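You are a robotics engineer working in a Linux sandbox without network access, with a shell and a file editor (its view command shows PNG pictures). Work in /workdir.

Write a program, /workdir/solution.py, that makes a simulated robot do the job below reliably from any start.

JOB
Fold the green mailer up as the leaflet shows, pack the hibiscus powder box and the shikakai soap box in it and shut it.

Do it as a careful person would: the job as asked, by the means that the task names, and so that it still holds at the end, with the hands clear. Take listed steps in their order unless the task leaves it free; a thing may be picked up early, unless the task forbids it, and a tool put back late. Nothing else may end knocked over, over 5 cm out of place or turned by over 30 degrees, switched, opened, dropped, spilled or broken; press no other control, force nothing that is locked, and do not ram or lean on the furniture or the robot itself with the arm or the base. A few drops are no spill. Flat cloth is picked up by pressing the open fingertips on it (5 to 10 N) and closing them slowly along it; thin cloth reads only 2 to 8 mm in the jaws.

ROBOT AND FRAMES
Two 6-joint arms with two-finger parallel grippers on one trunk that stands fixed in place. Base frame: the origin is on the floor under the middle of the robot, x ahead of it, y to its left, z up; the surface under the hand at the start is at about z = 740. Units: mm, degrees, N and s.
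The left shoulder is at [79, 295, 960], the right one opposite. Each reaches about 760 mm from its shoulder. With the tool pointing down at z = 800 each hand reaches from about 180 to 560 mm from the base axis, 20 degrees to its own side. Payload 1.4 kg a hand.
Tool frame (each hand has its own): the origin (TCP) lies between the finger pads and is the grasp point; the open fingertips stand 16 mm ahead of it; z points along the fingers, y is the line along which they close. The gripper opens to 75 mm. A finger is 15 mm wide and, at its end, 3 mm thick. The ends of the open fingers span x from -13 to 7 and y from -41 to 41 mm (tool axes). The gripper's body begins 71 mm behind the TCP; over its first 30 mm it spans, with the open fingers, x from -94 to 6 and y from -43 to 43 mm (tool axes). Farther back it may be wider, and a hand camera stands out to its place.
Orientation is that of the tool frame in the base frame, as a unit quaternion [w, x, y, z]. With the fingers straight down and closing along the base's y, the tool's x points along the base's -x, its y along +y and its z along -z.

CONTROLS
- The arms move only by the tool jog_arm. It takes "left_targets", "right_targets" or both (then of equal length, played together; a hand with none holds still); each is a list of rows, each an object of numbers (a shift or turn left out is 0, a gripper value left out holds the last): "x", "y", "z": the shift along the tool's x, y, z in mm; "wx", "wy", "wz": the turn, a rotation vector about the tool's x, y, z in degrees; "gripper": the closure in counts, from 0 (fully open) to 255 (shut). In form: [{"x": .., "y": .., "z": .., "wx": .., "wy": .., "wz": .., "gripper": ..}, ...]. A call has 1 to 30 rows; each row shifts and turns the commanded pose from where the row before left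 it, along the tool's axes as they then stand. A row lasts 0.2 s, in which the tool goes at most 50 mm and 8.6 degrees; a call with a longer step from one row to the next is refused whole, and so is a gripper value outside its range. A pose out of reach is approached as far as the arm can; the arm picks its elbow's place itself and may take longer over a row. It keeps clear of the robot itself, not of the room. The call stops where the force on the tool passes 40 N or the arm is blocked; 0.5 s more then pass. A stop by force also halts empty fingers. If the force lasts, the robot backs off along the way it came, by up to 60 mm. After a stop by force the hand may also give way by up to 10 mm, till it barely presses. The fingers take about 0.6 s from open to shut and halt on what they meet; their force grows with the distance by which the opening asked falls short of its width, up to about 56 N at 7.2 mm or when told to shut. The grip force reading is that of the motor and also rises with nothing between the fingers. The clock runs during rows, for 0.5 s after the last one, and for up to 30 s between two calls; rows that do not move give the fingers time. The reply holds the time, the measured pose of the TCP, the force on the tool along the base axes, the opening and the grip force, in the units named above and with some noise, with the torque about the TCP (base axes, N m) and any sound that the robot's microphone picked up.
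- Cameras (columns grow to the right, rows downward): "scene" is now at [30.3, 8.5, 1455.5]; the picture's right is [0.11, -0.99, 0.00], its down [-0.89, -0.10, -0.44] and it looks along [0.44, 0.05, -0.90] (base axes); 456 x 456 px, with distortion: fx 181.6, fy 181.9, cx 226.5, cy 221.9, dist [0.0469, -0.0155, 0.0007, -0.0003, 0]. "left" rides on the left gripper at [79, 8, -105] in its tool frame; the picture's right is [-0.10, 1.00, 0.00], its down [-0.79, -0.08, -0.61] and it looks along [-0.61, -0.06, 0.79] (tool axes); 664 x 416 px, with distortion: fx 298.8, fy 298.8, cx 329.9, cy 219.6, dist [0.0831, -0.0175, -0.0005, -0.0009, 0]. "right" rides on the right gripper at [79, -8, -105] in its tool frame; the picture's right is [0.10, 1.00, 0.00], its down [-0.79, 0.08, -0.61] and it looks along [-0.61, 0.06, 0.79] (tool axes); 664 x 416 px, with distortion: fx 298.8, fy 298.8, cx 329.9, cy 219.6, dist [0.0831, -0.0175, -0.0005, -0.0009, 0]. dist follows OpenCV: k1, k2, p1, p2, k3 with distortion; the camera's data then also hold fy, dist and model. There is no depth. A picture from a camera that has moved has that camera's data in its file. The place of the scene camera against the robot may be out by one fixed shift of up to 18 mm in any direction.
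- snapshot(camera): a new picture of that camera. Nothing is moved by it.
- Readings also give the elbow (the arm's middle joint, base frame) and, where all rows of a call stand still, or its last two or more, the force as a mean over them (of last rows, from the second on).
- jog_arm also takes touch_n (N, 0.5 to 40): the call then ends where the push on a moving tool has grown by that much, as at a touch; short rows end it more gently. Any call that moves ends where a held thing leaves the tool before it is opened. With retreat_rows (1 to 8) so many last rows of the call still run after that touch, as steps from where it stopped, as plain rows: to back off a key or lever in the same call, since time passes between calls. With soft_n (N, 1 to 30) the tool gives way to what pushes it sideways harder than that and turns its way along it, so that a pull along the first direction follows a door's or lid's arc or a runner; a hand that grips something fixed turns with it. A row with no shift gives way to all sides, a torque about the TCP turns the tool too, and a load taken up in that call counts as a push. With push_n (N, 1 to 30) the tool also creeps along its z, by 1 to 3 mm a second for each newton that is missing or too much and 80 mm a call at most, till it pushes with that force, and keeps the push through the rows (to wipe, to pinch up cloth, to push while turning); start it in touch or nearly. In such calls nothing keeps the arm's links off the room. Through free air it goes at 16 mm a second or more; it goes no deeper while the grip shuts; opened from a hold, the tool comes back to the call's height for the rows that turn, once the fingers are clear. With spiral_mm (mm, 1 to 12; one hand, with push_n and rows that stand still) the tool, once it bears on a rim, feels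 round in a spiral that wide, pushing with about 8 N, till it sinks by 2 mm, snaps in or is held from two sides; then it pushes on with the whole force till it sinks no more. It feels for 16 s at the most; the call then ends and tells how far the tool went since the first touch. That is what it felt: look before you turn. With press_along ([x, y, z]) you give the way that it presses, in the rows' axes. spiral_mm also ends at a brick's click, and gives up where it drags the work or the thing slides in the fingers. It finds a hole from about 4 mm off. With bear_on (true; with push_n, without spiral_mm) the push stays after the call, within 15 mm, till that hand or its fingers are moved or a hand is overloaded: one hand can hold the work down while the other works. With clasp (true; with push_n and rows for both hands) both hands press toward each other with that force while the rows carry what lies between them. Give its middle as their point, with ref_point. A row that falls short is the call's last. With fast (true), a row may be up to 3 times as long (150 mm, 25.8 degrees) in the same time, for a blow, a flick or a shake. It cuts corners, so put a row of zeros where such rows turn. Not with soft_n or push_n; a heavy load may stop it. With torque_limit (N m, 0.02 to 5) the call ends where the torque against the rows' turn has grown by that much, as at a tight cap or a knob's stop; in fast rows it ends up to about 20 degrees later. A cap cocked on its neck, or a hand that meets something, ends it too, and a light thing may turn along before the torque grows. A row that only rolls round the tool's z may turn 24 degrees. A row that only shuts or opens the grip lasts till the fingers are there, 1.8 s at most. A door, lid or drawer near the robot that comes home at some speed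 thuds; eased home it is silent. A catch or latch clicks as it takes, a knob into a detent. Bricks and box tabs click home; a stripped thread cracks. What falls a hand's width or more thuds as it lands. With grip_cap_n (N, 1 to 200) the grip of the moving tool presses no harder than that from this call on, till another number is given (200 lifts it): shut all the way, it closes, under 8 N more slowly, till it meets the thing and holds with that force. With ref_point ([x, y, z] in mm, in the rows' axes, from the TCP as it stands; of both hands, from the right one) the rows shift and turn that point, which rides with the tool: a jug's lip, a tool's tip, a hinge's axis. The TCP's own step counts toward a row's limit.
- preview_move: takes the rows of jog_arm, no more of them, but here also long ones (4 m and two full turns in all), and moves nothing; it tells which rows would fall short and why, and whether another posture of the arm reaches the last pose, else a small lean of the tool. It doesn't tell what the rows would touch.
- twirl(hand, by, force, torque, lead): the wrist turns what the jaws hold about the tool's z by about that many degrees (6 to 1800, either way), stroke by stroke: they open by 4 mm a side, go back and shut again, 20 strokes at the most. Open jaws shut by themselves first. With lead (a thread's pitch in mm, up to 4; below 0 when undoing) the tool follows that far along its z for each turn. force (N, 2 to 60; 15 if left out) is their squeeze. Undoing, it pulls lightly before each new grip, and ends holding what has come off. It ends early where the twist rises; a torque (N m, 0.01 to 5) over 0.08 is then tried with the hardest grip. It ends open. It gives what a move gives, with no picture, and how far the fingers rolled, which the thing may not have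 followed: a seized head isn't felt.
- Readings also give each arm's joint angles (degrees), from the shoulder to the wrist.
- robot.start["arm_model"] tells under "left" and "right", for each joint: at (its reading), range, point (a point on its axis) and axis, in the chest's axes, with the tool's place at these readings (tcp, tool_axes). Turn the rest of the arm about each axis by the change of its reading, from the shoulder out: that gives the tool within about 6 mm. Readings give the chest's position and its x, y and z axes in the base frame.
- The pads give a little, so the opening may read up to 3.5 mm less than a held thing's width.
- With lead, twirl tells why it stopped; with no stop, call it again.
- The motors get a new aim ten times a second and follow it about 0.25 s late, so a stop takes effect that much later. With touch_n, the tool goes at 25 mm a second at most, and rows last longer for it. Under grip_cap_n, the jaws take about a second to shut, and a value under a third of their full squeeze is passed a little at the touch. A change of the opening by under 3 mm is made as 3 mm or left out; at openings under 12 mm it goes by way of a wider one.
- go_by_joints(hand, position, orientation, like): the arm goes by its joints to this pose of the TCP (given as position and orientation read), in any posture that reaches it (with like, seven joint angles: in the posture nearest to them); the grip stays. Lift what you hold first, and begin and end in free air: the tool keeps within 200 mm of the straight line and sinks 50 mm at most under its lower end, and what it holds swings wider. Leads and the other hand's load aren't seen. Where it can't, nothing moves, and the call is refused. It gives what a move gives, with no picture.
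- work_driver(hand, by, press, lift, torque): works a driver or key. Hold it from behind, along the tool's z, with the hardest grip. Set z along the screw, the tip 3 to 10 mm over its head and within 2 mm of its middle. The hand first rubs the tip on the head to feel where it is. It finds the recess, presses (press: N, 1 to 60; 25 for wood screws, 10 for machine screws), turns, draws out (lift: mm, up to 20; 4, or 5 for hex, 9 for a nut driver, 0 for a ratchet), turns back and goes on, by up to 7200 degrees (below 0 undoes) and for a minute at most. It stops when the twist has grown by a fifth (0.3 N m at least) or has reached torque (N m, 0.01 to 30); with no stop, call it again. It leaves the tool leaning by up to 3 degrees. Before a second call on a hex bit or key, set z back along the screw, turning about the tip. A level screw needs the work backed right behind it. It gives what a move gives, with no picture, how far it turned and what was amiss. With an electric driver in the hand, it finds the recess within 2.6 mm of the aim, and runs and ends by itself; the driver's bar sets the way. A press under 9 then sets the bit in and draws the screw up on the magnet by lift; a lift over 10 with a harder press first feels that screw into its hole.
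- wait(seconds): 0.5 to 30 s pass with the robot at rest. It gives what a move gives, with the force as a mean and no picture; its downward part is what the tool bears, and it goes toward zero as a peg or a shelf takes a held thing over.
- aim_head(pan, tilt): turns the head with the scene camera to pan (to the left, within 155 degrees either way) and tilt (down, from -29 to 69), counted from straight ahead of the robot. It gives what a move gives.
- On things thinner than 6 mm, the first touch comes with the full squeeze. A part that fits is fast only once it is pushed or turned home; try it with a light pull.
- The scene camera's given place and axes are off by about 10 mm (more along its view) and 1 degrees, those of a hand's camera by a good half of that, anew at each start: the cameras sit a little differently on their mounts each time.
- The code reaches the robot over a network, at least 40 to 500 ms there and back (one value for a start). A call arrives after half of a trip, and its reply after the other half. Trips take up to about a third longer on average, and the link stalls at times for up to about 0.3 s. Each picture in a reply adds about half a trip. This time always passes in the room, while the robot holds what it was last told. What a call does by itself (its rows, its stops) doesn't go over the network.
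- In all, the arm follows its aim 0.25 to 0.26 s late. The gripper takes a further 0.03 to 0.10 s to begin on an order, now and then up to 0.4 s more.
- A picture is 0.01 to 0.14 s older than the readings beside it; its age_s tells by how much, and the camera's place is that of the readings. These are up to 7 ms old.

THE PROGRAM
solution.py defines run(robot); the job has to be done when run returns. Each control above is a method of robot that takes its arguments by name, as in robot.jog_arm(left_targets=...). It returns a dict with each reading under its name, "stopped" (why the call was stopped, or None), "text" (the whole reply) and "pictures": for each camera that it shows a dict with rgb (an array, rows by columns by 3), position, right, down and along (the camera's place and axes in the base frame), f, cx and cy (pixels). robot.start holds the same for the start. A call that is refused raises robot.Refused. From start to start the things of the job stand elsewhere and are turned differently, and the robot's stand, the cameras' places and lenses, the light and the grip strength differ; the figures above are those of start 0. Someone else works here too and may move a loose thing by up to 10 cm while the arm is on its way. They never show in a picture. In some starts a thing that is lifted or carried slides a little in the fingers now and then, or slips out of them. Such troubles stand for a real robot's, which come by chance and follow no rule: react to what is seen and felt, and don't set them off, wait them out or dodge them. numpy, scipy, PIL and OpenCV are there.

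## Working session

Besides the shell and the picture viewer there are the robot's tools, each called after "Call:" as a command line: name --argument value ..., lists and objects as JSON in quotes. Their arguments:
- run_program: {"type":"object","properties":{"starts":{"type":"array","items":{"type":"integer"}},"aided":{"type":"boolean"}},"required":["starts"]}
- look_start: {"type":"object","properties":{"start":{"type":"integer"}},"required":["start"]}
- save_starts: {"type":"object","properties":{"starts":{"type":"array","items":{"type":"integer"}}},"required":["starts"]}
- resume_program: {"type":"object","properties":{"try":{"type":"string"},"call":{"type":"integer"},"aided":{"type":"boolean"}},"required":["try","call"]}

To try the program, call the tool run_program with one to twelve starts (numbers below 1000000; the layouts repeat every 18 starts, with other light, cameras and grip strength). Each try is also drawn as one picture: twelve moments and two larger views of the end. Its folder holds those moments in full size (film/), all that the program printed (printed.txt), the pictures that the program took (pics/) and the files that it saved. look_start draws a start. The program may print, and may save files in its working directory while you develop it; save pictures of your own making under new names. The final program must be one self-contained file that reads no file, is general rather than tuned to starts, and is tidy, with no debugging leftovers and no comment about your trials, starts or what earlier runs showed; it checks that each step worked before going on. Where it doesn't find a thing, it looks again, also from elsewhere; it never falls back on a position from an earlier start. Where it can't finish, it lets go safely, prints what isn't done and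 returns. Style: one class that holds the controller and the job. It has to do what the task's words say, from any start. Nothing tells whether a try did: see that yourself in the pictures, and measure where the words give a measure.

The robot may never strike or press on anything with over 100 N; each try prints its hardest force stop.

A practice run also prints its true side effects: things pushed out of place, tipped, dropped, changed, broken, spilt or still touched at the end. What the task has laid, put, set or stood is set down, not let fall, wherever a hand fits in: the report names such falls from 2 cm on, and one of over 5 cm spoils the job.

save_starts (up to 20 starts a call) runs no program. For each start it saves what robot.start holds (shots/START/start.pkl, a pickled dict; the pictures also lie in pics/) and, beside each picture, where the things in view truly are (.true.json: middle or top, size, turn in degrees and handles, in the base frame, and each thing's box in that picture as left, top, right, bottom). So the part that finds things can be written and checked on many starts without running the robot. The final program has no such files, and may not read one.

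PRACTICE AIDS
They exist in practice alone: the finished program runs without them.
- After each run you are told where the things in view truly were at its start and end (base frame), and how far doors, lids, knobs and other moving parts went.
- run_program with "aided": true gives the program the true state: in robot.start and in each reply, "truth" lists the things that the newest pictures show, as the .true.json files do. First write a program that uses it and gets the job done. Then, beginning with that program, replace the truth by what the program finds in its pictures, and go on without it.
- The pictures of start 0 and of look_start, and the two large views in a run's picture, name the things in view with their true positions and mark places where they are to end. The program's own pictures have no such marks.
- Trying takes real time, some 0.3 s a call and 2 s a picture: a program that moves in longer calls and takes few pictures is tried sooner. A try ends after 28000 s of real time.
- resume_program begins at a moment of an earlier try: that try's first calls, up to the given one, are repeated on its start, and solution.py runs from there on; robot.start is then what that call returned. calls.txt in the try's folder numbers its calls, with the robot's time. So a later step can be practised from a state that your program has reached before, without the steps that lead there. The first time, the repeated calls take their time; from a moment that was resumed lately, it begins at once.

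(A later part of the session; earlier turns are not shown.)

```bash
cd /workdir; cat src/c_control.py
```

```text
# ---------------------------------------------------------------------------------- control

# A waypoint in the mailer's frame: the tool's point (tool frame) is to be at place and to put force
# and torque (N mm) on what it touches; opening sets the jaws; folds is how the card then stands.
Way = namedtuple('Way', 'place tool force point opening torque folds',
                 defaults=(np.zeros(3), TIP, None, np.zeros(3), {}))
# The same without the mirror, as a rehearsal notes it; without a tcp the hand goes to rest.
Moment = namedtuple('Moment', 'hand tcp tool place force torque opening angles', defaults=[None] * 7)
Variant = namedtuple('Variant', 'flip worker action box', defaults=[None])
Stage = namedtuple('Stage', 'title done folds variants first', defaults=[None])

REST = np.array([5, -24, 110, 78, 90, 0.0])                # joint angles of an arm that is drawn in
TALLEST_THING = TABLE + 280
WALL_FITTINGS = 18                                        # frames and sills may stand out of a wall so far
POSE_STEP = np.array([20, 20, 7.5])
POSES = np.mgrid[220:641:20, -360:281:20, -180:180:7.5].transpose(1, 2, 3, 0)
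AMPLE, HOPELESS = 14.0, -6.0                              # leeway, in degrees or in steps of 2 mm
GRABS = np.array([(194, 0), (-194, 0), (105, 186), (-105, 186), (0, 257), (0, 30),
                  (116, 88), (-116, 88), (116, -88), (-116, -88)], float)
PAD_CENTRE = np.array([0, 0, 10.0])
PACKING_LEAN, BOX_LEANS = 31, (0, 16, 31, 45, -16)
LID_HINGE = np.array([0, 57, 64.4])
NOWHERE = np.full(MAP_POINTS.shape[:2], -100.0)          # an empty zone
EAR_IN, STANDING, TUCKED = 81, 80, 66                     # degrees of an ear, a side and the lid
ATTEMPTS = 8
SIDE_SHAPES = [(90, 82, 98)] + [(outer, top, inner) for outer in range(4, 70, 8)
                                for top, inner in ((0, 12), (15, 25), (28, 48), (39, 70), (50, 65))]


class Setback(Exception):
    """A step did not go as it should."""


def at_poses(field, poses):
    """Interpolates a field that is given on POSES."""
    index = (poses - POSES[0, 0, 0]) / POSE_STEP
    index[..., :2] = np.clip(index[..., :2], 0, np.array(field.shape[:2]) - 1)
    return map_coordinates(field, np.moveaxis(index, -1, 0), order=1, mode='grid-wrap')


def placed(points, poses):
    """Points of the mailer's frame in the base frame, for one pose or for each of several."""
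    yaw, centre = on_table(poses)
    return points @ np.swapaxes(yaw, -1, -2) + centre[..., None, :]


def intrusion(zone, name, poses):
    """How far a box at each pose reaches into a zone."""
    outline = np.array([(x, y, 0) for x, y in product((-0.5, 0, 0.5), repeat=2)]) * BOXES[name]
    return on_map(zone, placed(outline, poses)).max(-1)


def dragged(poses, grabs, pulls):
    """Where the flat blank gets to when a fingertip on it at grabs is drawn by pulls (base frame)."""
    def rotated(yaw, v):
        c, s = cos_sin(yaw)
        return np.stack([c * v[..., 0] - s * v[..., 1], s * v[..., 0] + c * v[..., 1]], -1)

    yaw, lever = poses[..., 2], grabs - [0, 65]
    for _ in range(5):
        arm = rotated(yaw, lever)
        moment = arm[..., 0] * pulls[..., 1] - arm[..., 1] * pulls[..., 0]
        yaw = yaw + np.degrees(0.138 * moment / (17000 + norm(lever)**2))
    finger = poses[..., :2] + rotated(poses[..., 2], grabs)
    return np.concatenate([finger + 0.9 * pulls - rotated(yaw, grabs), yaw[..., None]], -1), finger


def blend(a, b, share):
    return a @ from_vector(share * to_vector(a.T @ b))


def heading(direction):
    return np.degrees(np.arctan2(direction[1], direction[0]))


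def leaning(lean, toward=0):
    """Fingers down, but pointing lean degrees toward a heading; the camera trails."""
    return spin(Z, toward) @ spin(Y, -lean) @ DOWN


def along_side(angle, lean):
    """Fingers pointing inward along a side wall that stands at an angle, leaning toward the lid."""
    return spin(Y, 90 - angle) @ leaning(lean, 90)


def low_corner(tool, y=0):
    """The lower corner of a fingertip that is y from the middle, in the tool frame."""
    return TIP + [-5.5 * np.sign(round(tool[2, 0], 2)), y, 0]


def astride(name, angles, at, azimuth, tilt=0, off=0, **more):
    """Fingers on either face of a panel, come in from an azimuth of the flat blank."""
    out = spin(Z, azimuth) @ X
    across = np.cross(out, Z)
    tool = panel_frames(angles)[name][0] @ spin(across, tilt) @ pointing(-out, across)
    return Way(on_card(name, angles, *at, off), tool, folds=angles, **more)


def side_angles(outer, top, inner):
    return {'outerR': outer, 'topR': top, 'innerR': inner}


def sided(action, flip):
    """An action on one side of the mailer, done by the hand of that side."""
    return Variant(flip, 'right' if flip > 0 else 'left', action)


class MailerJob:
    """Drives the robot through the job.

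    Steps are written for the mailer's right side, with one hand as the worker and the other as its
    helper; flip = -1 mirrors them. While script is a list they are only rehearsed into it.
    """

    def __init__(self, robot):
        self.robot, self.reading = robot, robot.start
        self.random = np.random.default_rng(0)
        self.errors = {hand: ERROR_MEAN for hand in SIDE}
        self.aim = {hand: self.measured(hand) for hand in SIDE}
        self.bias = {hand: np.zeros(3) for hand in SIDE}
        self.jaws = {hand: FULL_OPENING for hand in SIDE}
        self.goal = {}
        self.holding = set()
        self.loose_grip = False                           # the jaws only wedge the card, so they may seem empty
        self.load = {hand: None for hand in SIDE}
        self.clicks = 0
        self.flip, self.worker, self.script = 1, 'right', None
        self.pose, self.angles = None, {name: 0.0 for name in FOLDS}
        self.moving, self.clicked = (), set()
        self.boxes, self.packed = {}, set()
        self.room, self.scene_camera, self.wood, self.later_zones = None, None, {}, {}

    # ------------------------------------------------------------------------ readings, frames

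    def call(self, control, **arguments):
        try:
            self.reading = getattr(self.robot, control)(**arguments)
        except self.robot.Refused as refusal:
            raise Setback(f'{control} was refused: {refusal}') from None
        self.clicks += sum(line.count('click') for line in self.reading['text'].splitlines()
                           if line.startswith('heard'))
        short = max((float(amount) for amounts in re.findall(r'short by ([\d.]+) mm and ([\d.]+)', self.reading['text'])
                     for amount in amounts), default=0)
        if self.reading['stopped'] or short > 5:
            self.aim.update({hand: self.measured(hand) for hand in SIDE
                             if self.reading['stopped'] or hand + '_targets' in arguments})
            raise Setback(self.reading['stopped'] or 'a move fell short')

    def measured(self, hand):
        w, x, y, z = self.reading[hand + '_orientation']
        return np.array(self.reading[hand + '_position'], float), Rotation.from_quat([x, y, z, w]).as_matrix()

    def joints(self, hand):
        return inverse(hand, *self.measured(hand))[0]

    def opening(self, hand, rehearsed):
        return self.reading[hand + '_opening'] if self.script is None else rehearsed

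    def require(self, condition, trouble):
        if self.script is None and not condition:
            raise Setback(trouble)

    @property
    def helper(self):
        return OTHER[self.worker]

    def mirrored(self, angles):
        """Folds as the steps see them, and back."""
        swap = {'R': 'L', 'L': 'R'} if self.flip < 0 else {}
        return {name[:-1] + swap.get(name[-1], name[-1]): angle for name, angle in angles.items()}

    def fold(self, name):
        return self.mirrored(self.angles)[name]

    def expect(self, folds):
        self.angles = {**self.angles, **self.mirrored(folds)}

    def moment(self, hand, way):
        across = np.array([self.flip, 1, 1])
        return Moment(hand, (way.place - way.tool @ way.point) * across,
                      way.tool * across[:, None] * [1, self.flip, 1], way.place * across,
                      way.force * across, way.torque * across * self.flip, self.jaws[hand], self.angles)

    def from_base(self, place, tool):
        """A place and an orientation of the base frame as the steps see them."""
        yaw, centre = on_table(self.pose)
        across = np.array([self.flip, 1, 1])
        return (place - centre) @ yaw * across, yaw.T @ tool * across[:, None] * [1, self.flip, 1]

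    def reached(self, hand):
        """Where the working point of the hand's last waypoint really is."""
        if self.script is not None:
            return self.goal[hand].place
        tcp, tool = self.from_base(*true_pose(hand, self.errors[hand], self.joints(hand)))
        return tcp + tool @ self.goal[hand].point

    # --------------------------------------------------------------------------------- moving

    def postures(self, moment, poses):
        """Joint readings for a moment, their margin, and the command that also gives its force.

        The joints are springs, so a force is a deflection.
        """
        yaw, centre = on_table(poses)
        q, margin = readings_for(moment.hand, self.errors[moment.hand], centre + yaw @ moment.tcp,
                                 yaw @ moment.tool)
        chain = forward(moment.hand, q)
        load = joint_torques(chain, chain.tcp + yaw @ (moment.place - moment.tcp), yaw @ moment.force,
                             yaw @ moment.torque)
        return q, margin, q + np.degrees(load / STIFFNESS)

    def joints_for(self, hand, way):
        _, margin, command = self.postures(self.moment(hand, way), self.pose)
        self.require(margin > HOPELESS, 'a pose is out of reach')
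        return np.clip(command, LIMITS[:, 0] + 1, LIMITS[:, 1] - 1)

    def note(self, hand, way):
        self.goal[hand] = way
        self.expect(way.folds)
        if way.opening is not None:
            self.jaws[hand] = float(np.clip(way.opening, 0, FULL_OPENING))
            if way.opening > 12:
                self.holding.discard(hand)
        if self.script is not None:
            self.script.append(self.moment(hand, way))

    def play(self, hand, rows, cap=None):
        """Sends rows of (TCP, orientation, opening or None), given as the readings would be."""
        options, targets, aims, sources = {} if cap is None else {'grip_cap_n': cap}, [], [self.aim[hand]], []
        for source, (tcp, tool, opening) in enumerate(rows):
            shift, turn = tcp - aims[-1][0], to_vector(aims[-1][1].T @ tool)
            count = int(max(norm(shift) / 48, norm(turn) / 8.4)) + 1
            for _ in range(count):
                last_tcp, last_tool = aims[-1]
                step = np.r_[shift @ last_tool, turn] / count
                targets.append(dict(zip(('x', 'y', 'z', 'wx', 'wy', 'wz'), step.tolist())))
                if opening is not None:
                    targets[-1]['gripper'] = round(255 * (1 - opening / FULL_OPENING))
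                aims.append((last_tcp + shift / count, last_tool @ from_vector(turn / count)))
                sources.append(source)
        for first in range(0, len(targets), 30):
            try:
                self.call('jog_arm', **{hand + '_targets': targets[first:first + 30]}, **options)
            except Setback as setback:
                lost = re.search(r'row (\d+).*held thing', str(setback))
                if not (lost and self.loose_grip):
                    raise
                return self.play(hand, rows[sources[first + int(lost[1]) - 1]:], cap)
            self.aim[hand] = aims[min(first + 30, len(targets))]

    def rows_to(self, hand, start, way, step, turn):
        chain = forward(hand, self.joints_for(hand, way))
        shift = chain.tcp + self.bias[hand] - start[0]
        count = max(1, int(np.ceil(max(norm(shift) / step, norm(to_vector(start[1].T @ chain.tool)) / turn))))
        opening = None if way.opening is None else self.jaws[hand]
        return [(start[0] + shift * share, blend(start[1], chain.tool, share), opening)
                for share in np.arange(1, count + 1) / count]

    def move(self, hand, *ways, step=30, turn=8, cap=None):
        """Straight through waypoints, at most step (mm) and turn (degrees) a row."""
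        rows = []
        for way in ways:
            self.note(hand, way)
            if self.script is None:
                rows += self.rows_to(hand, rows[-1] if rows else self.aim[hand], way, step, turn)
        self.play(hand, rows, cap)

    def grip(self, hand, opening, rows=3, cap=200):
        self.move(hand, *[self.goal[hand]._replace(opening=opening)] * rows, cap=cap)

    def settle(self, hand, tolerance=0.8, tries=3):
        """In free air: takes out what friction and weight leave between command and hand."""
        for _ in range(tries):
            miss = self.goal[hand].place - self.reached(hand)
            if norm(miss) < tolerance:
                break
            self.require(norm(miss) < 35, 'the hand is held up by something')
            self.bias[hand] = self.bias[hand] + 0.9 * spin(Z, self.pose[2]) @ (miss * [self.flip, 1, 1])
            self.move(hand, self.goal[hand])

    def dwell(self, seconds):
        if self.script is None:
            self.call('wait', seconds=seconds)

    def balls(self, hand, q, opening):
        tcp, tool = true_pose(hand, self.errors[hand], q)
        return arm_balls(forward(hand, q)._replace(tcp=tcp, tool=tool), opening)

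    def room_gap(self, balls, radii):
        things = np.hypot(np.maximum(on_map(self.room.things, balls), 0), np.maximum(balls[..., 2] - TALLEST_THING, 0))
        walls = on_map(self.room.bounds, balls) - np.interp(balls[..., 2] - TABLE, [60, 140], [0, WALL_FITTINGS])
        return (np.minimum(things, walls) - radii).min(-1)

    def clearance(self, hand, q, opening, without=()):
        """The room that an arm and its load have at joint readings q (one a row).

        without may name boxes, the 'mailer' and the 'table'.
        """
        balls, radii = self.balls(hand, q, opening), RADII
        if self.load[hand] is not None:
            tcp, tool = true_pose(hand, self.errors[hand], q)
            balls = np.concatenate([balls, tcp[:, None] + self.load[hand] @ np.swapaxes(tool, 1, 2)], 1)
            radii = np.r_[RADII, np.full(len(self.load[hand]), 10)]
        solids = [(spin(Z, pose[2]), np.r_[pose[:2], TABLE + BOXES[name][2] / 2], BOXES[name] / 2)
                  for name, pose in self.boxes.items() if name not in {*without, *self.packed}]
        if 'mailer' not in without:
            solids += panel_cuboids(placed_frames(self.pose, self.angles))
        other = self.balls(OTHER[hand], self.joints(OTHER[hand]), self.jaws[OTHER[hand]])
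        gap = cuboid_gap(balls, solids + TRUNK)
        gap = np.minimum(gap, (cdist(balls.reshape(-1, 3), other) - RADII).min(1).reshape(gap.shape) - 15)
        if 'table' not in without:
            gap = np.minimum(gap, balls[..., 2] - TABLE)
        return np.minimum((gap - radii).min(1), self.room_gap(balls, radii))

    def detours(self, hand, ends):
        """Postures to fly by: the ends drawn back, raised and set upright, and some high ones."""
        tcps, tools = [], []
        for q in ends:
            chain = forward(hand, q)
            upright = np.degrees(np.arccos(np.clip(-chain.tool[2, 2], -1, 1))) * unit(np.cross(chain.tool[:, 2], -Z))
            inward = unit((ARM_BASE[hand] - chain.tcp) * [1, 1, 0])
            for back, up, near, share in ((45, 0, 0, 0), (100, 0, 0, 0), (0, 50, 0, 0), (0, 120, 0, 0),
                                          (40, 70, 0, 0.3), (0, 130, 50, 0.5), (0, 60, 70, 0),
                                          (0, 200, 30, 0.5), (0, 200, 110, 0.8)):
                tcps.append(chain.tcp - back * chain.tool[:, 2] + up * Z + near * inward)
                tools.append(from_vector(share * upright) @ chain.tool)
        q, margin = inverse(hand, np.array(tcps), np.array(tools))
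        spread = self.random.uniform([-20, -10, 70, 20, 60, -100], [60, 45, 130, 80, 120, 100], (24, 6))
        return np.r_[q[margin > 2], spread, [REST]]

    def route(self, hand, start, end, opening):
        """Joint readings along a path that keeps clear of everything, and the room at each."""
        nodes = np.r_[[start, end], self.detours(hand, (start, end))]
        gaps = self.clearance(hand, nodes, opening)
        keep = (gaps > min(15, *gaps[:2])) | (np.arange(len(nodes)) < 2)
        nodes, gaps = nodes[keep], gaps[keep]
        balls = self.balls(hand, nodes, opening)[:, ::3]
        length = np.maximum(norm(balls[:, None] - balls).max(-1), 2 * abs(nodes[:, None] - nodes).max(-1))
        cost, legs = length + 40, {}
        while True:
            before, path = dijkstra(cost, indices=0, return_predecessors=True)[1], [1]
            while path[0] != 0:
                path.insert(0, before[path[0]])
            unseen = [leg for leg in zip(path, path[1:]) if leg not in legs]
            if not unseen:
                break
            for a, b in unseen:
                q = np.linspace(nodes[a], nodes[b], int(length[a, b] / 14) + 2)[1:]
                gap = self.clearance(hand, q, opening)
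                away = norm(self.balls(hand, q, opening)[:, None, ::3] - balls[:2]).max(-1)
                wanted = np.minimum(32, (gaps[:2] - 3 + 0.25 * away).min(1))
                legs[a, b] = q, gap
                cost[a, b] += np.sum(np.square(np.maximum(wanted - gap, 0)) + 500 * (gap < min(3, *gaps[:2]) - 3))
        legs = [legs[leg] for leg in zip(path, path[1:])]
        self.require(min(gap.min() for _, gap in legs) > min(3, *gaps[:2]) - 6, 'there is no free way for the arm')
        return legs

    def travel(self, hand, end, opening=None):
        """Flies to a posture, the slower the less room there is."""
        other = OTHER[hand]
        between = cdist(self.balls(hand, end, FULL_OPENING), self.balls(other, self.joints(other), FULL_OPENING))
        if other not in self.holding and (between - RADII - RADII[:, None]).min() < 40:
            self.rest(other)
        start = inverse(hand, *self.aim[hand])[0]
        width = max(self.reading[hand + '_opening'], opening or 0)
        rows, last = [], self.aim[hand]
        for postures, gaps in self.route(hand, start, end, width):
            fine = np.linspace(start, postures[-1], 4 * len(postures) + 1)[1:]
            chain, start = forward(hand, fine), postures[-1]
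            for i, (tcp, tool, gap) in enumerate(zip(chain.tcp, chain.tool, np.repeat(gaps, 4))):
                pace = np.clip(gap / 50, 0.4, 1)
                if i == len(fine) - 1 or norm(tcp - last[0]) > 40 * pace or norm(to_vector(last[1].T @ tool)) > 6.3 * pace + 0.4:
                    rows.append((tcp, tool, None))
                    last = tcp, tool
            if gaps[-1] < 60:
                rows.append(rows[-1])
        if opening is not None:
            rows[len(rows) // 3] = rows[len(rows) // 3][:2] + (opening,)
            self.jaws[hand] = opening
        self.bias[hand] = np.zeros(3)
        self.play(hand, rows, cap=200 if self.load[hand] is None else None)

    def fly(self, hand, way):
        self.note(hand, way)
        if self.script is None:
            self.travel(hand, self.joints_for(hand, way), None if way.opening is None else self.jaws[hand])

    def rest(self, *hands):
        for hand in hands:
            if self.script is not None:
                self.script.append(Moment(hand))
            elif abs(inverse(hand, *self.aim[hand])[0] - REST).max() > 1:
                self.travel(hand, REST, 0)

    def approach(self, hand, hover, *near):
        """Flies to hover, makes sure that the mailer is still there, and comes to rest nearer by."""
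        self.fly(hand, hover)
        if self.script is None and not self.holding:
            self.require(not self.mailer_moved(), 'the mailer was moved')
        if near:
            self.move(hand, *near)
            self.settle(hand)

    def lift_off(self, hand, height):
        place, tool = self.reached(hand), self.goal[hand].tool
        self.move(hand, Way(place + 5 * Z, tool), Way(place + height * Z, tool))
        self.holding.discard(hand)

    def pinch(self, hand, way, cap=200):
        self.move(hand, way._replace(opening=0), way, way, way, step=6, cap=cap)
        self.holding.add(hand)
        self.check_card(hand)

    def check_card(self, hand):
        self.require(1.0 < self.opening(hand, CARD) < 12, 'the card is not in the jaws')

    def withdraw(self, hand):
        """Lets go of whatever the hand has and draws it out, along its fingers if it can."""
        q = self.joints(hand)
        self.holding.discard(hand)
        tcp, tool = self.measured(hand)
        opening = self.reading[hand + '_opening']
        if self.load[hand] is None and (self.drawn_in(hand) or self.clearance(hand, q[None], opening)[0] > 15):
            return
        self.load[hand] = None
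        self.jaws[hand] = min(max(opening + 12, 30), FULL_OPENING) if opening > 1 else 0
        rows = [(self.aim[hand][0] + (tcp - self.aim[hand][0]) * share, blend(self.aim[hand][1], tool, share), None)
                for share in (0.25, 0.5, 0.75, 1)] + [(tcp, tool, self.jaws[hand])] * 3
        directions = unit([-tool[:, 2], Z * 0.4 - tool[:, 2], Z - tool[:, 2], Z])
        postures, margin = inverse(hand, tcp + 60 * directions, np.array([tool] * 4))
        merit = np.minimum(self.clearance(hand, postures, self.jaws[hand]), 25) + 5 * np.minimum(margin, 0)
        direction = directions[np.argmax(merit - 3 * np.arange(4))]
        self.play(hand, rows + [(tcp + direction * d, tool, None) for d in range(10, 61, 10)], cap=200)

    def recover(self):
        """Brings both hands clear and gives the arms a known command again."""
        self.loose_grip = False
        for action in (self.withdraw, self.rest, self.anchor):
            for hand in sorted(SIDE, key=lambda hand: hand in self.holding):
                for _ in range(3):
                    try:
                        action(hand)
                        break
                    except Setback:
                        continue

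    def drawn_in(self, hand):
        return abs(self.joints(hand) - REST).max() < 20

    def anchor(self, hand):
        if self.drawn_in(hand):
            chain = forward(hand, REST)
            self.call('go_by_joints', hand=hand, position=chain.tcp.tolist(),
                      orientation=np.roll(Rotation.from_matrix(chain.tool).as_quat(), 1).tolist())
            self.aim[hand] = chain.tcp, chain.tool
```

```bash
cd /workdir; sed -n 1,270p src/f_folding.py
```

```text
    # -------------------------------------------------------------------------------- folding

    def pry(self, name, hinge, out, length, tool, tilts, dwell):
        """Lifts a flat panel a little, so that a finger fits under it.

        One fingertip holds the card down just past the hinge, the other catches the panel's edge, and
        the hand tips over the first.
        """
        hand, axis, outer = self.worker, np.cross(out, Z), np.sign(tool[:, 1] @ out)
        hinge, wide = np.r_[hinge, CARD], length + 9

        def on(place, width, tilt=-2.5, force=0 * Z, share=0.33, **more):
            """The inner fingertip at a place; the outer one bears a share of the force."""
            return Way(place, spin(axis, tilt) @ tool, force, low_corner(tool, -outer * width / 2),
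                       torque=np.cross(share * width * out, force), **more)

        self.approach(hand, on(hinge + 50 * Z, wide, opening=wide))
        for shift in (0, -5, 5):
            place = hinge + shift * out
            self.move(hand, on(place + 9 * Z, wide, opening=wide), cap=200)
            self.settle(hand)
            self.move(hand, on(place - 4 * Z, wide), on(place, wide, force=-19 * Z), step=6)
            self.move(hand, *[on(place, length - 3, force=-19 * Z - out, opening=length - 5)] * 5, cap=22)
            self.grip(hand, length - 14, rows=4, cap=10)
            width = self.opening(hand, length - 3)
            if length - 12 < width < length + 1:
                break
            self.move(hand, on(place, width), on(place + 16 * Z, width), step=8)
        else:
            raise Setback('the edge of the card could not be caught')
        pivot = hinge + out * (length + 1.5 - width)
        for tilt in tilts:
            self.move(hand, on(pivot, width, tilt - 2.5, -17 * Z, 0, opening=length - 20, folds={name: tilt}), turn=2)
            if self.reading[hand + '_gripper_force'] < 2.5 and self.script is None:
                break
        else:
            self.dwell(dwell)
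        self.grip(hand, FULL_OPENING, rows=2)
        tipped = spin(axis, tilt - 2.5)
        self.move(hand, on(pivot + tipped @ (8 * Z + 3 * out), width, tilt - 2.5, folds={name: 10}),
                  on(pivot + tipped @ (25 * Z + 8 * out) + 20 * Z, width, tilt - 2.5))
        self.look(hand)

    def take_edge(self, name, hinge, out, length, tool, rise):
        """Pinches a panel that has risen by some degrees, with a tool that would stand upright at 90.

        A low one is first scooped up to 25 degrees. Gives its angle and the pinch's distance from the hinge.
        """
        hand, axis, hinge = self.worker, np.cross(out, Z), np.r_[hinge, CARD / 2]
        angle, depth = max(rise, 25), min(23, (length * cos_sin(rise)[1] - CARD) / cos_sin(25)[1])
        raised, tool = spin(axis, angle), spin(axis, angle - 90) @ tool
        point = low_corner(tool, -15 * np.sign(tool[:, 1] @ raised[:, 2]))
        if rise < 20:
            edge = hinge + out * length * cos_sin(rise)[0]
            self.approach(hand, Way(edge + 8 * out + 50 * Z, tool, point=point, opening=30),
                          Way(edge + 8 * out + 6 * Z, tool, point=point))
            self.move(hand, Way(edge + 8 * out, tool, -1.5 * Z, point),
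                      Way(edge - out * (depth + 2), tool, -Z - out, point), step=6)
        else:
            clear = hinge + spin(axis, rise) @ (out * (length + 12) - 11 * Z)
            self.approach(hand, Way(clear + 25 * (out + Z), tool, point=point, opening=30), Way(clear, tool, point=point))
        inside = hinge + raised @ out * (length - depth)
        self.move(hand, Way(inside - raised @ Z * CARD / 2, tool, point=point, folds={name: angle}), step=6)
        self.pinch(hand, Way(inside, tool, point=point * [1, 0, 1]))
        return angle, length - depth

    def raise_front(self):
        """Folds the front wall well past upright, so that it springs back to stand."""
        hand, hinge, tool = self.worker, np.array([22, -56.5, CARD / 2]), leaning(30)
        if self.fold('front') < 6:
            self.look(hand)
            self.pry('front', hinge[:2], -Y, 63, DOWN, (15, 27), 30)
            self.require(self.fold('front') > 6, 'the front wall did not lift')
        start, radius = self.take_edge('front', hinge[:2], -Y, 63, tool, self.fold('front'))

        def turned_to(angle, effort=0.0, opening=None, radius=radius + 3):
            place = hinge - spin(-X, angle) @ Y * radius
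            force = -np.interp(angle, [100, 110], [6, 8]) * effort * Z
            return Way(place, spin(-X, angle - 90) @ tool, force, opening=opening, folds={'front': angle},
                       torque=np.cross(hinge - place, force) - 260 * effort * X)

        for angles in np.array_split(np.linspace(start + 7, 147, 13), 3):
            self.move(hand, *[turned_to(angle, 1) for angle in angles], turn=4)
        self.check_card(hand)
        self.dwell(30)
        self.move(hand, *[turned_to(86 + 61 * share, share) for share in (0.75, 0.5, 0.25, 0)])
        self.move(hand, turned_to(86, opening=30), turned_to(86), turned_to(86), turned_to(86, radius=115))

    def lift_wing(self):
        self.look(self.worker)
        self.pry('wingR', (82, 186), X, 54, leaning(30, 90), (15, 25, 31), 5)

    def raise_back(self, second_hold):
        """Swings the lid, and with it the back wall, up by a wing while the helper holds the blank down."""
        hand, helper, out = self.worker, self.helper, np.array(cos_sin(-25))
        at, flat = np.array([136, 178]) - 16 * out, self.fold('back') < 30

        def scooping(depth, angle, off, opening=None):
            return astride('wingR', {'wingR': angle}, at + (16 - depth) * out, -25, 27 - angle, off, opening=opening)

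        def swung(back, wing, azimuth, force=0, opening=None, away=0):
            way = astride('wingR', {'back': back, 'wingR': wing}, at + away * np.array(cos_sin(azimuth)), azimuth,
                          force=-force * Z, point=TIP / 2, opening=opening)
            return way._replace(tool=astride('wingR', {'back': min(back, 78 + 0.4 * back), 'wingR': wing}, at, azimuth).tool)

        if flat:
            self.hold_down((-20, 20), spin(X, 20) @ leaning(10))
            self.look(hand)
            rise = max(self.fold('wingR'), 6)
            near = scooping(-10, rise, 6, 22)
            self.approach(hand, near._replace(place=near.place + 50 * Z), near)
            self.move(hand, scooping(9, rise, 7), step=6)
            self.move(hand, scooping(11, 27, 9), scooping(24, 27, 8), step=8)
            self.pinch(hand, scooping(24, 27, 0), cap=10)
            self.move(hand, swung(15, 27, -22), swung(30, 25, -10), swung(45, 22, 3), swung(60, 18, 15),
                      swung(75, 12, 25), swung(90, 5, 28, 1), swung(92, 5, 28, 5), step=14, turn=6)
            self.check_card(hand)
            self.lift_off(helper, 30)
            self.hold_down((-200, 20), second_hold)
        else:
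            self.hold_down((-200, 20), second_hold)
            folds = self.fold('back'), self.fold('wingR'), 28
            self.approach(hand, swung(*folds, opening=40, away=70), swung(*folds, away=45))
            self.move(hand, swung(*folds), step=10)
            self.pinch(hand, swung(*folds), cap=10)
        self.move(hand, swung(105, 0, 28, 4), swung(120, -5, 26, 4), swung(135, -10, 24, 4), swung(145, -10, 22, 4),
                  swung(156, -10, 22, 4), step=10, turn=6)
        self.check_card(hand)
        self.dwell(30)
        self.move(hand, swung(145, -10, 22, 3), swung(120, -5, 26, 2), swung(100, 0, 28), swung(86, 0, 28), step=14)
        self.move(hand, *[swung(84, 0, 28, opening=40)] * 2, swung(84, 0, 28, away=60), cap=200)
        self.lift_off(helper, 70)

    def swings(self, flip):
        """The variants of raising the back wall by the wing of one side."""
        holds = leaning(35), spin(X, 10) @ DOWN @ spin(Z, -90), spin(X, 40) @ DOWN @ spin(Z, -90)
        return [sided(partial(self.raise_back, hold), flip) for hold in holds]

    def swing_cost(self, flip):
        scripts = (self.rehearse(variant, {**self.angles, 'front': 87})[0] for variant in self.swings(flip))
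        return min(self.discomfort(script, POSES).min() for script in scripts)

    def hold_down(self, at, tool):
        place = np.r_[at, CARD]
        self.approach(self.helper, Way(place + 65 * Z, tool, opening=0), Way(place + 11 * Z, tool))
        self.move(self.helper, Way(place - 8 * Z, tool), Way(place, tool, -14 * Z), step=8)
        self.holding.add(self.helper)

    def hold_front(self, force):
        """The helper pins the mailer to the table by its front wall, leaning out of the worker's way."""
        self.take_front(self.helper, -42, leaning(42))
        height = self.reached(self.helper)[2]
        self.move(self.helper, *[self.front_grip(-42, leaning(42), height, force=f) for f in (force / 2, force)], step=5)
        self.look(self.worker)

    def push_ear(self, wall):
        """Pushes an ear far in from behind with the shut fingers, so that it springs back square."""
        hand, name, back = self.worker, wall + ' earR', wall == 'back'

        def behind(angle, off=7, push=0.0, down=0.0, up=0, wall_angle=None):
            late = np.clip((angle - 50) / 65, 0, 1)
            folds = {wall: wall_angle or (86 - 6 * late if back else 89), name: angle}
            if back:
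                at, tool = (131.9, 78.5 + 5 * late), along_side(33 + 30 * late, 23 + 21 * late)
            else:
                at, tool = (126.9, -96.5), along_side(33, 18 - 8 * late)
            return Way(on_card(name, folds, *at, -off) + up * np.array([0.5, 0, 1.2]), tool,
                       push * panel_frames(folds)[name][0][:, 2] - back * down * Z, opening=0, folds={name: angle})

        first = behind(0, 22, wall_angle=self.fold(wall))._replace(folds={})
        self.approach(hand, first._replace(place=first.place + [22, 0, 54]), first)
        self.move(hand, behind(0), behind(15, push=1.5), behind(30, push=1.5), step=8)
        self.move(hand, *[behind(angle, push=1.5, down=angle / 120) for angle in (45, 60, 75, 90)], step=8, turn=4)
        self.move(hand, *[behind(angle, 5, 1.5, 1) for angle in (105, 120, 135, 150)], step=6, turn=4)
        self.dwell(20)
        self.move(hand, behind(130, push=1, down=1), behind(110, push=0.6, down=1), behind(90, push=0.3), behind(78),
                  behind(75, 16), behind(75, 16, up=50), step=12)
        self.expect({name: 88, 'back': min(self.fold('back'), 72)})

    def fold_ears(self):
        self.hold_front(15)
        for wall in ('back', 'front'):
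            if self.fold(wall + ' earR') < EAR_IN:
                self.push_ear(wall)
        self.let_go(self.helper)

    def nudge_back(self):
        """Pushes the lid forward and lets it come back slowly, which leaves the back wall more upright."""
        def behind(angle, off=8, x=105, up=0):
            return Way(on_card('back', {'back': angle}, x, 186, -off) + up * Z, along_side(30, 10), opening=0)

        self.hold_front(15)
        hand, start = self.worker, self.fold('back')
        self.fly(hand, behind(start, 30, 175, 20))
        self.move(hand, behind(start, 30))
        self.move(hand, behind(start), behind(88), behind(99), step=6)
        self.move(hand, behind(90), behind(83), behind(78), step=4)
        self.move(hand, behind(78, 20), behind(78, 20, 175, 20))
        self.expect({'back': 84})
        self.let_go(self.helper)

    def crease_side(self):
        """Takes a side by its free edge and folds its outer wall, which then stays half way up."""
        hand, rise = self.worker, self.fold('outerR') + self.fold('topR') + self.fold('innerR')
        _, radius = self.take_edge('innerR', (163.1, -5), X, 62.2, along_side(90, 30), rise)

        def bent(angles, force=0.0, opening=None, radius=radius):
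            tool, folds = along_side(sum(angles), 30), side_angles(*angles)
            return Way(on_card('innerR', folds, 163.1 + radius, -5), tool, force * spin(-Y, sum(angles)) @ Z,
                       low_corner(tool), opening, folds=folds)

        most, rest = np.array([82, 4, 18]), np.array([40, 0, 5])
        self.move(hand, *[bent((outer, 5, 20), 1.5) for outer in (12, 30, 50, 70)], bent(most, 1.5), turn=4, step=12)
        self.check_card(hand)
        self.dwell(5)
        self.move(hand, *[bent(rest + (most - rest) * share, share) for share in (0.75, 0.5, 0.25, 0)], step=15)
        self.move(hand, bent(rest, opening=30), bent(rest), bent(rest), bent(rest, radius=78), step=10)
        self.look(hand)

    def roll_side(self):
        """Pushes a side up and rolls it over the ears with one finger, till the jaws straddle the wall.

        A side that is already bent far over is pushed up by its outer wall instead.
        """
        hand, start = self.worker, (self.fold('outerR'), self.fold('topR'), self.fold('innerR'))

        def pushing(angles, tilt, opening, force=(0, 0), radius=40, off=0, panel='innerR'):
            tool, folds, finger = along_side(tilt, 28), side_angles(*angles), -1 if panel == 'innerR' else 1
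            point = low_corner(tool, finger * np.sign(tool[0, 1]) * (opening / 2 + 1))
            return Way(on_card(panel, folds, PANELS[panel].hinge[0] + radius, 3, -CARD / 2 - off), tool,
                       np.array([force[0], 0, force[1]]), point, opening, folds=folds)

        def raising(outer, tilt, force=0, off=0):
            return pushing((outer, *start[1:]), tilt, 55, (-force, 0), 48, off, 'outerR')

        def tucking(top, inner):
            reach = 95.5 - on_card('innerR', side_angles(90, top, inner), 207.1, 0, -CARD / 2)[0]
            return pushing((90, top, inner), 90, reach, (0, -3), 44)

        if start[1] + start[2] < 60:
            near = pushing(start, 28, 20, off=22)
            ways = [pushing(start, 28, 20), pushing(((start[0] + 90) / 2, 5, 18), 45, 40, (-1, 0)),
                    pushing((90, 10, 22), 60, 60, (-2, -1)), pushing((90, 35, 35), 75, 75, (-2, -3)),
                    pushing((90, 55, 45), 88, 75, (-1, -4))]
        else:
            near = raising(start[0], 33, off=18)
            ways = [raising(start[0], 33), raising((start[0] + 90) / 2, 42, 2), raising(90, 52, 4), raising(90, 80, 3)]
        self.approach(hand, near._replace(place=near.place + [25, 0, 40]), near)
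        self.move(hand, *ways, step=9, turn=5)
        self.move(hand, *[tucking(*angles) for angles in ((65, 55), (72, 65), (78, 75)) for _ in range(3)], step=5)

    def on_wall(self, opening, height=26, force=0):
        tool = along_side(90, 28)
        return Way(np.array([90.6, 3, height]), tool, -force * Z, low_corner(tool), opening,
                   folds=side_angles(90, 82, 98))

    def seat_side(self):
        """Squeezes the double wall shut and strokes it down till both tabs have clicked.

        The grip is light, for the outer finger has to slide before the inner wall can sink.
        """
        hand, on_wall = self.worker, self.on_wall
        for stroke, squeeze in enumerate((13, 13, 16, 10, 13)):
            if stroke:
                self.move(hand, *[self.goal[hand]._replace(opening=20)] * 2, on_wall(20, 48), *[on_wall(12, 48)] * 2,
                          on_wall(12), step=8, cap=200)
            self.move(hand, *[on_wall(0)] * 8, cap=200)
            self.require(6 < self.opening(hand, 8.7) < 12, 'the side wall is not in the jaws')
            self.move(hand, *[on_wall(0)] * 6, cap=squeeze)
```

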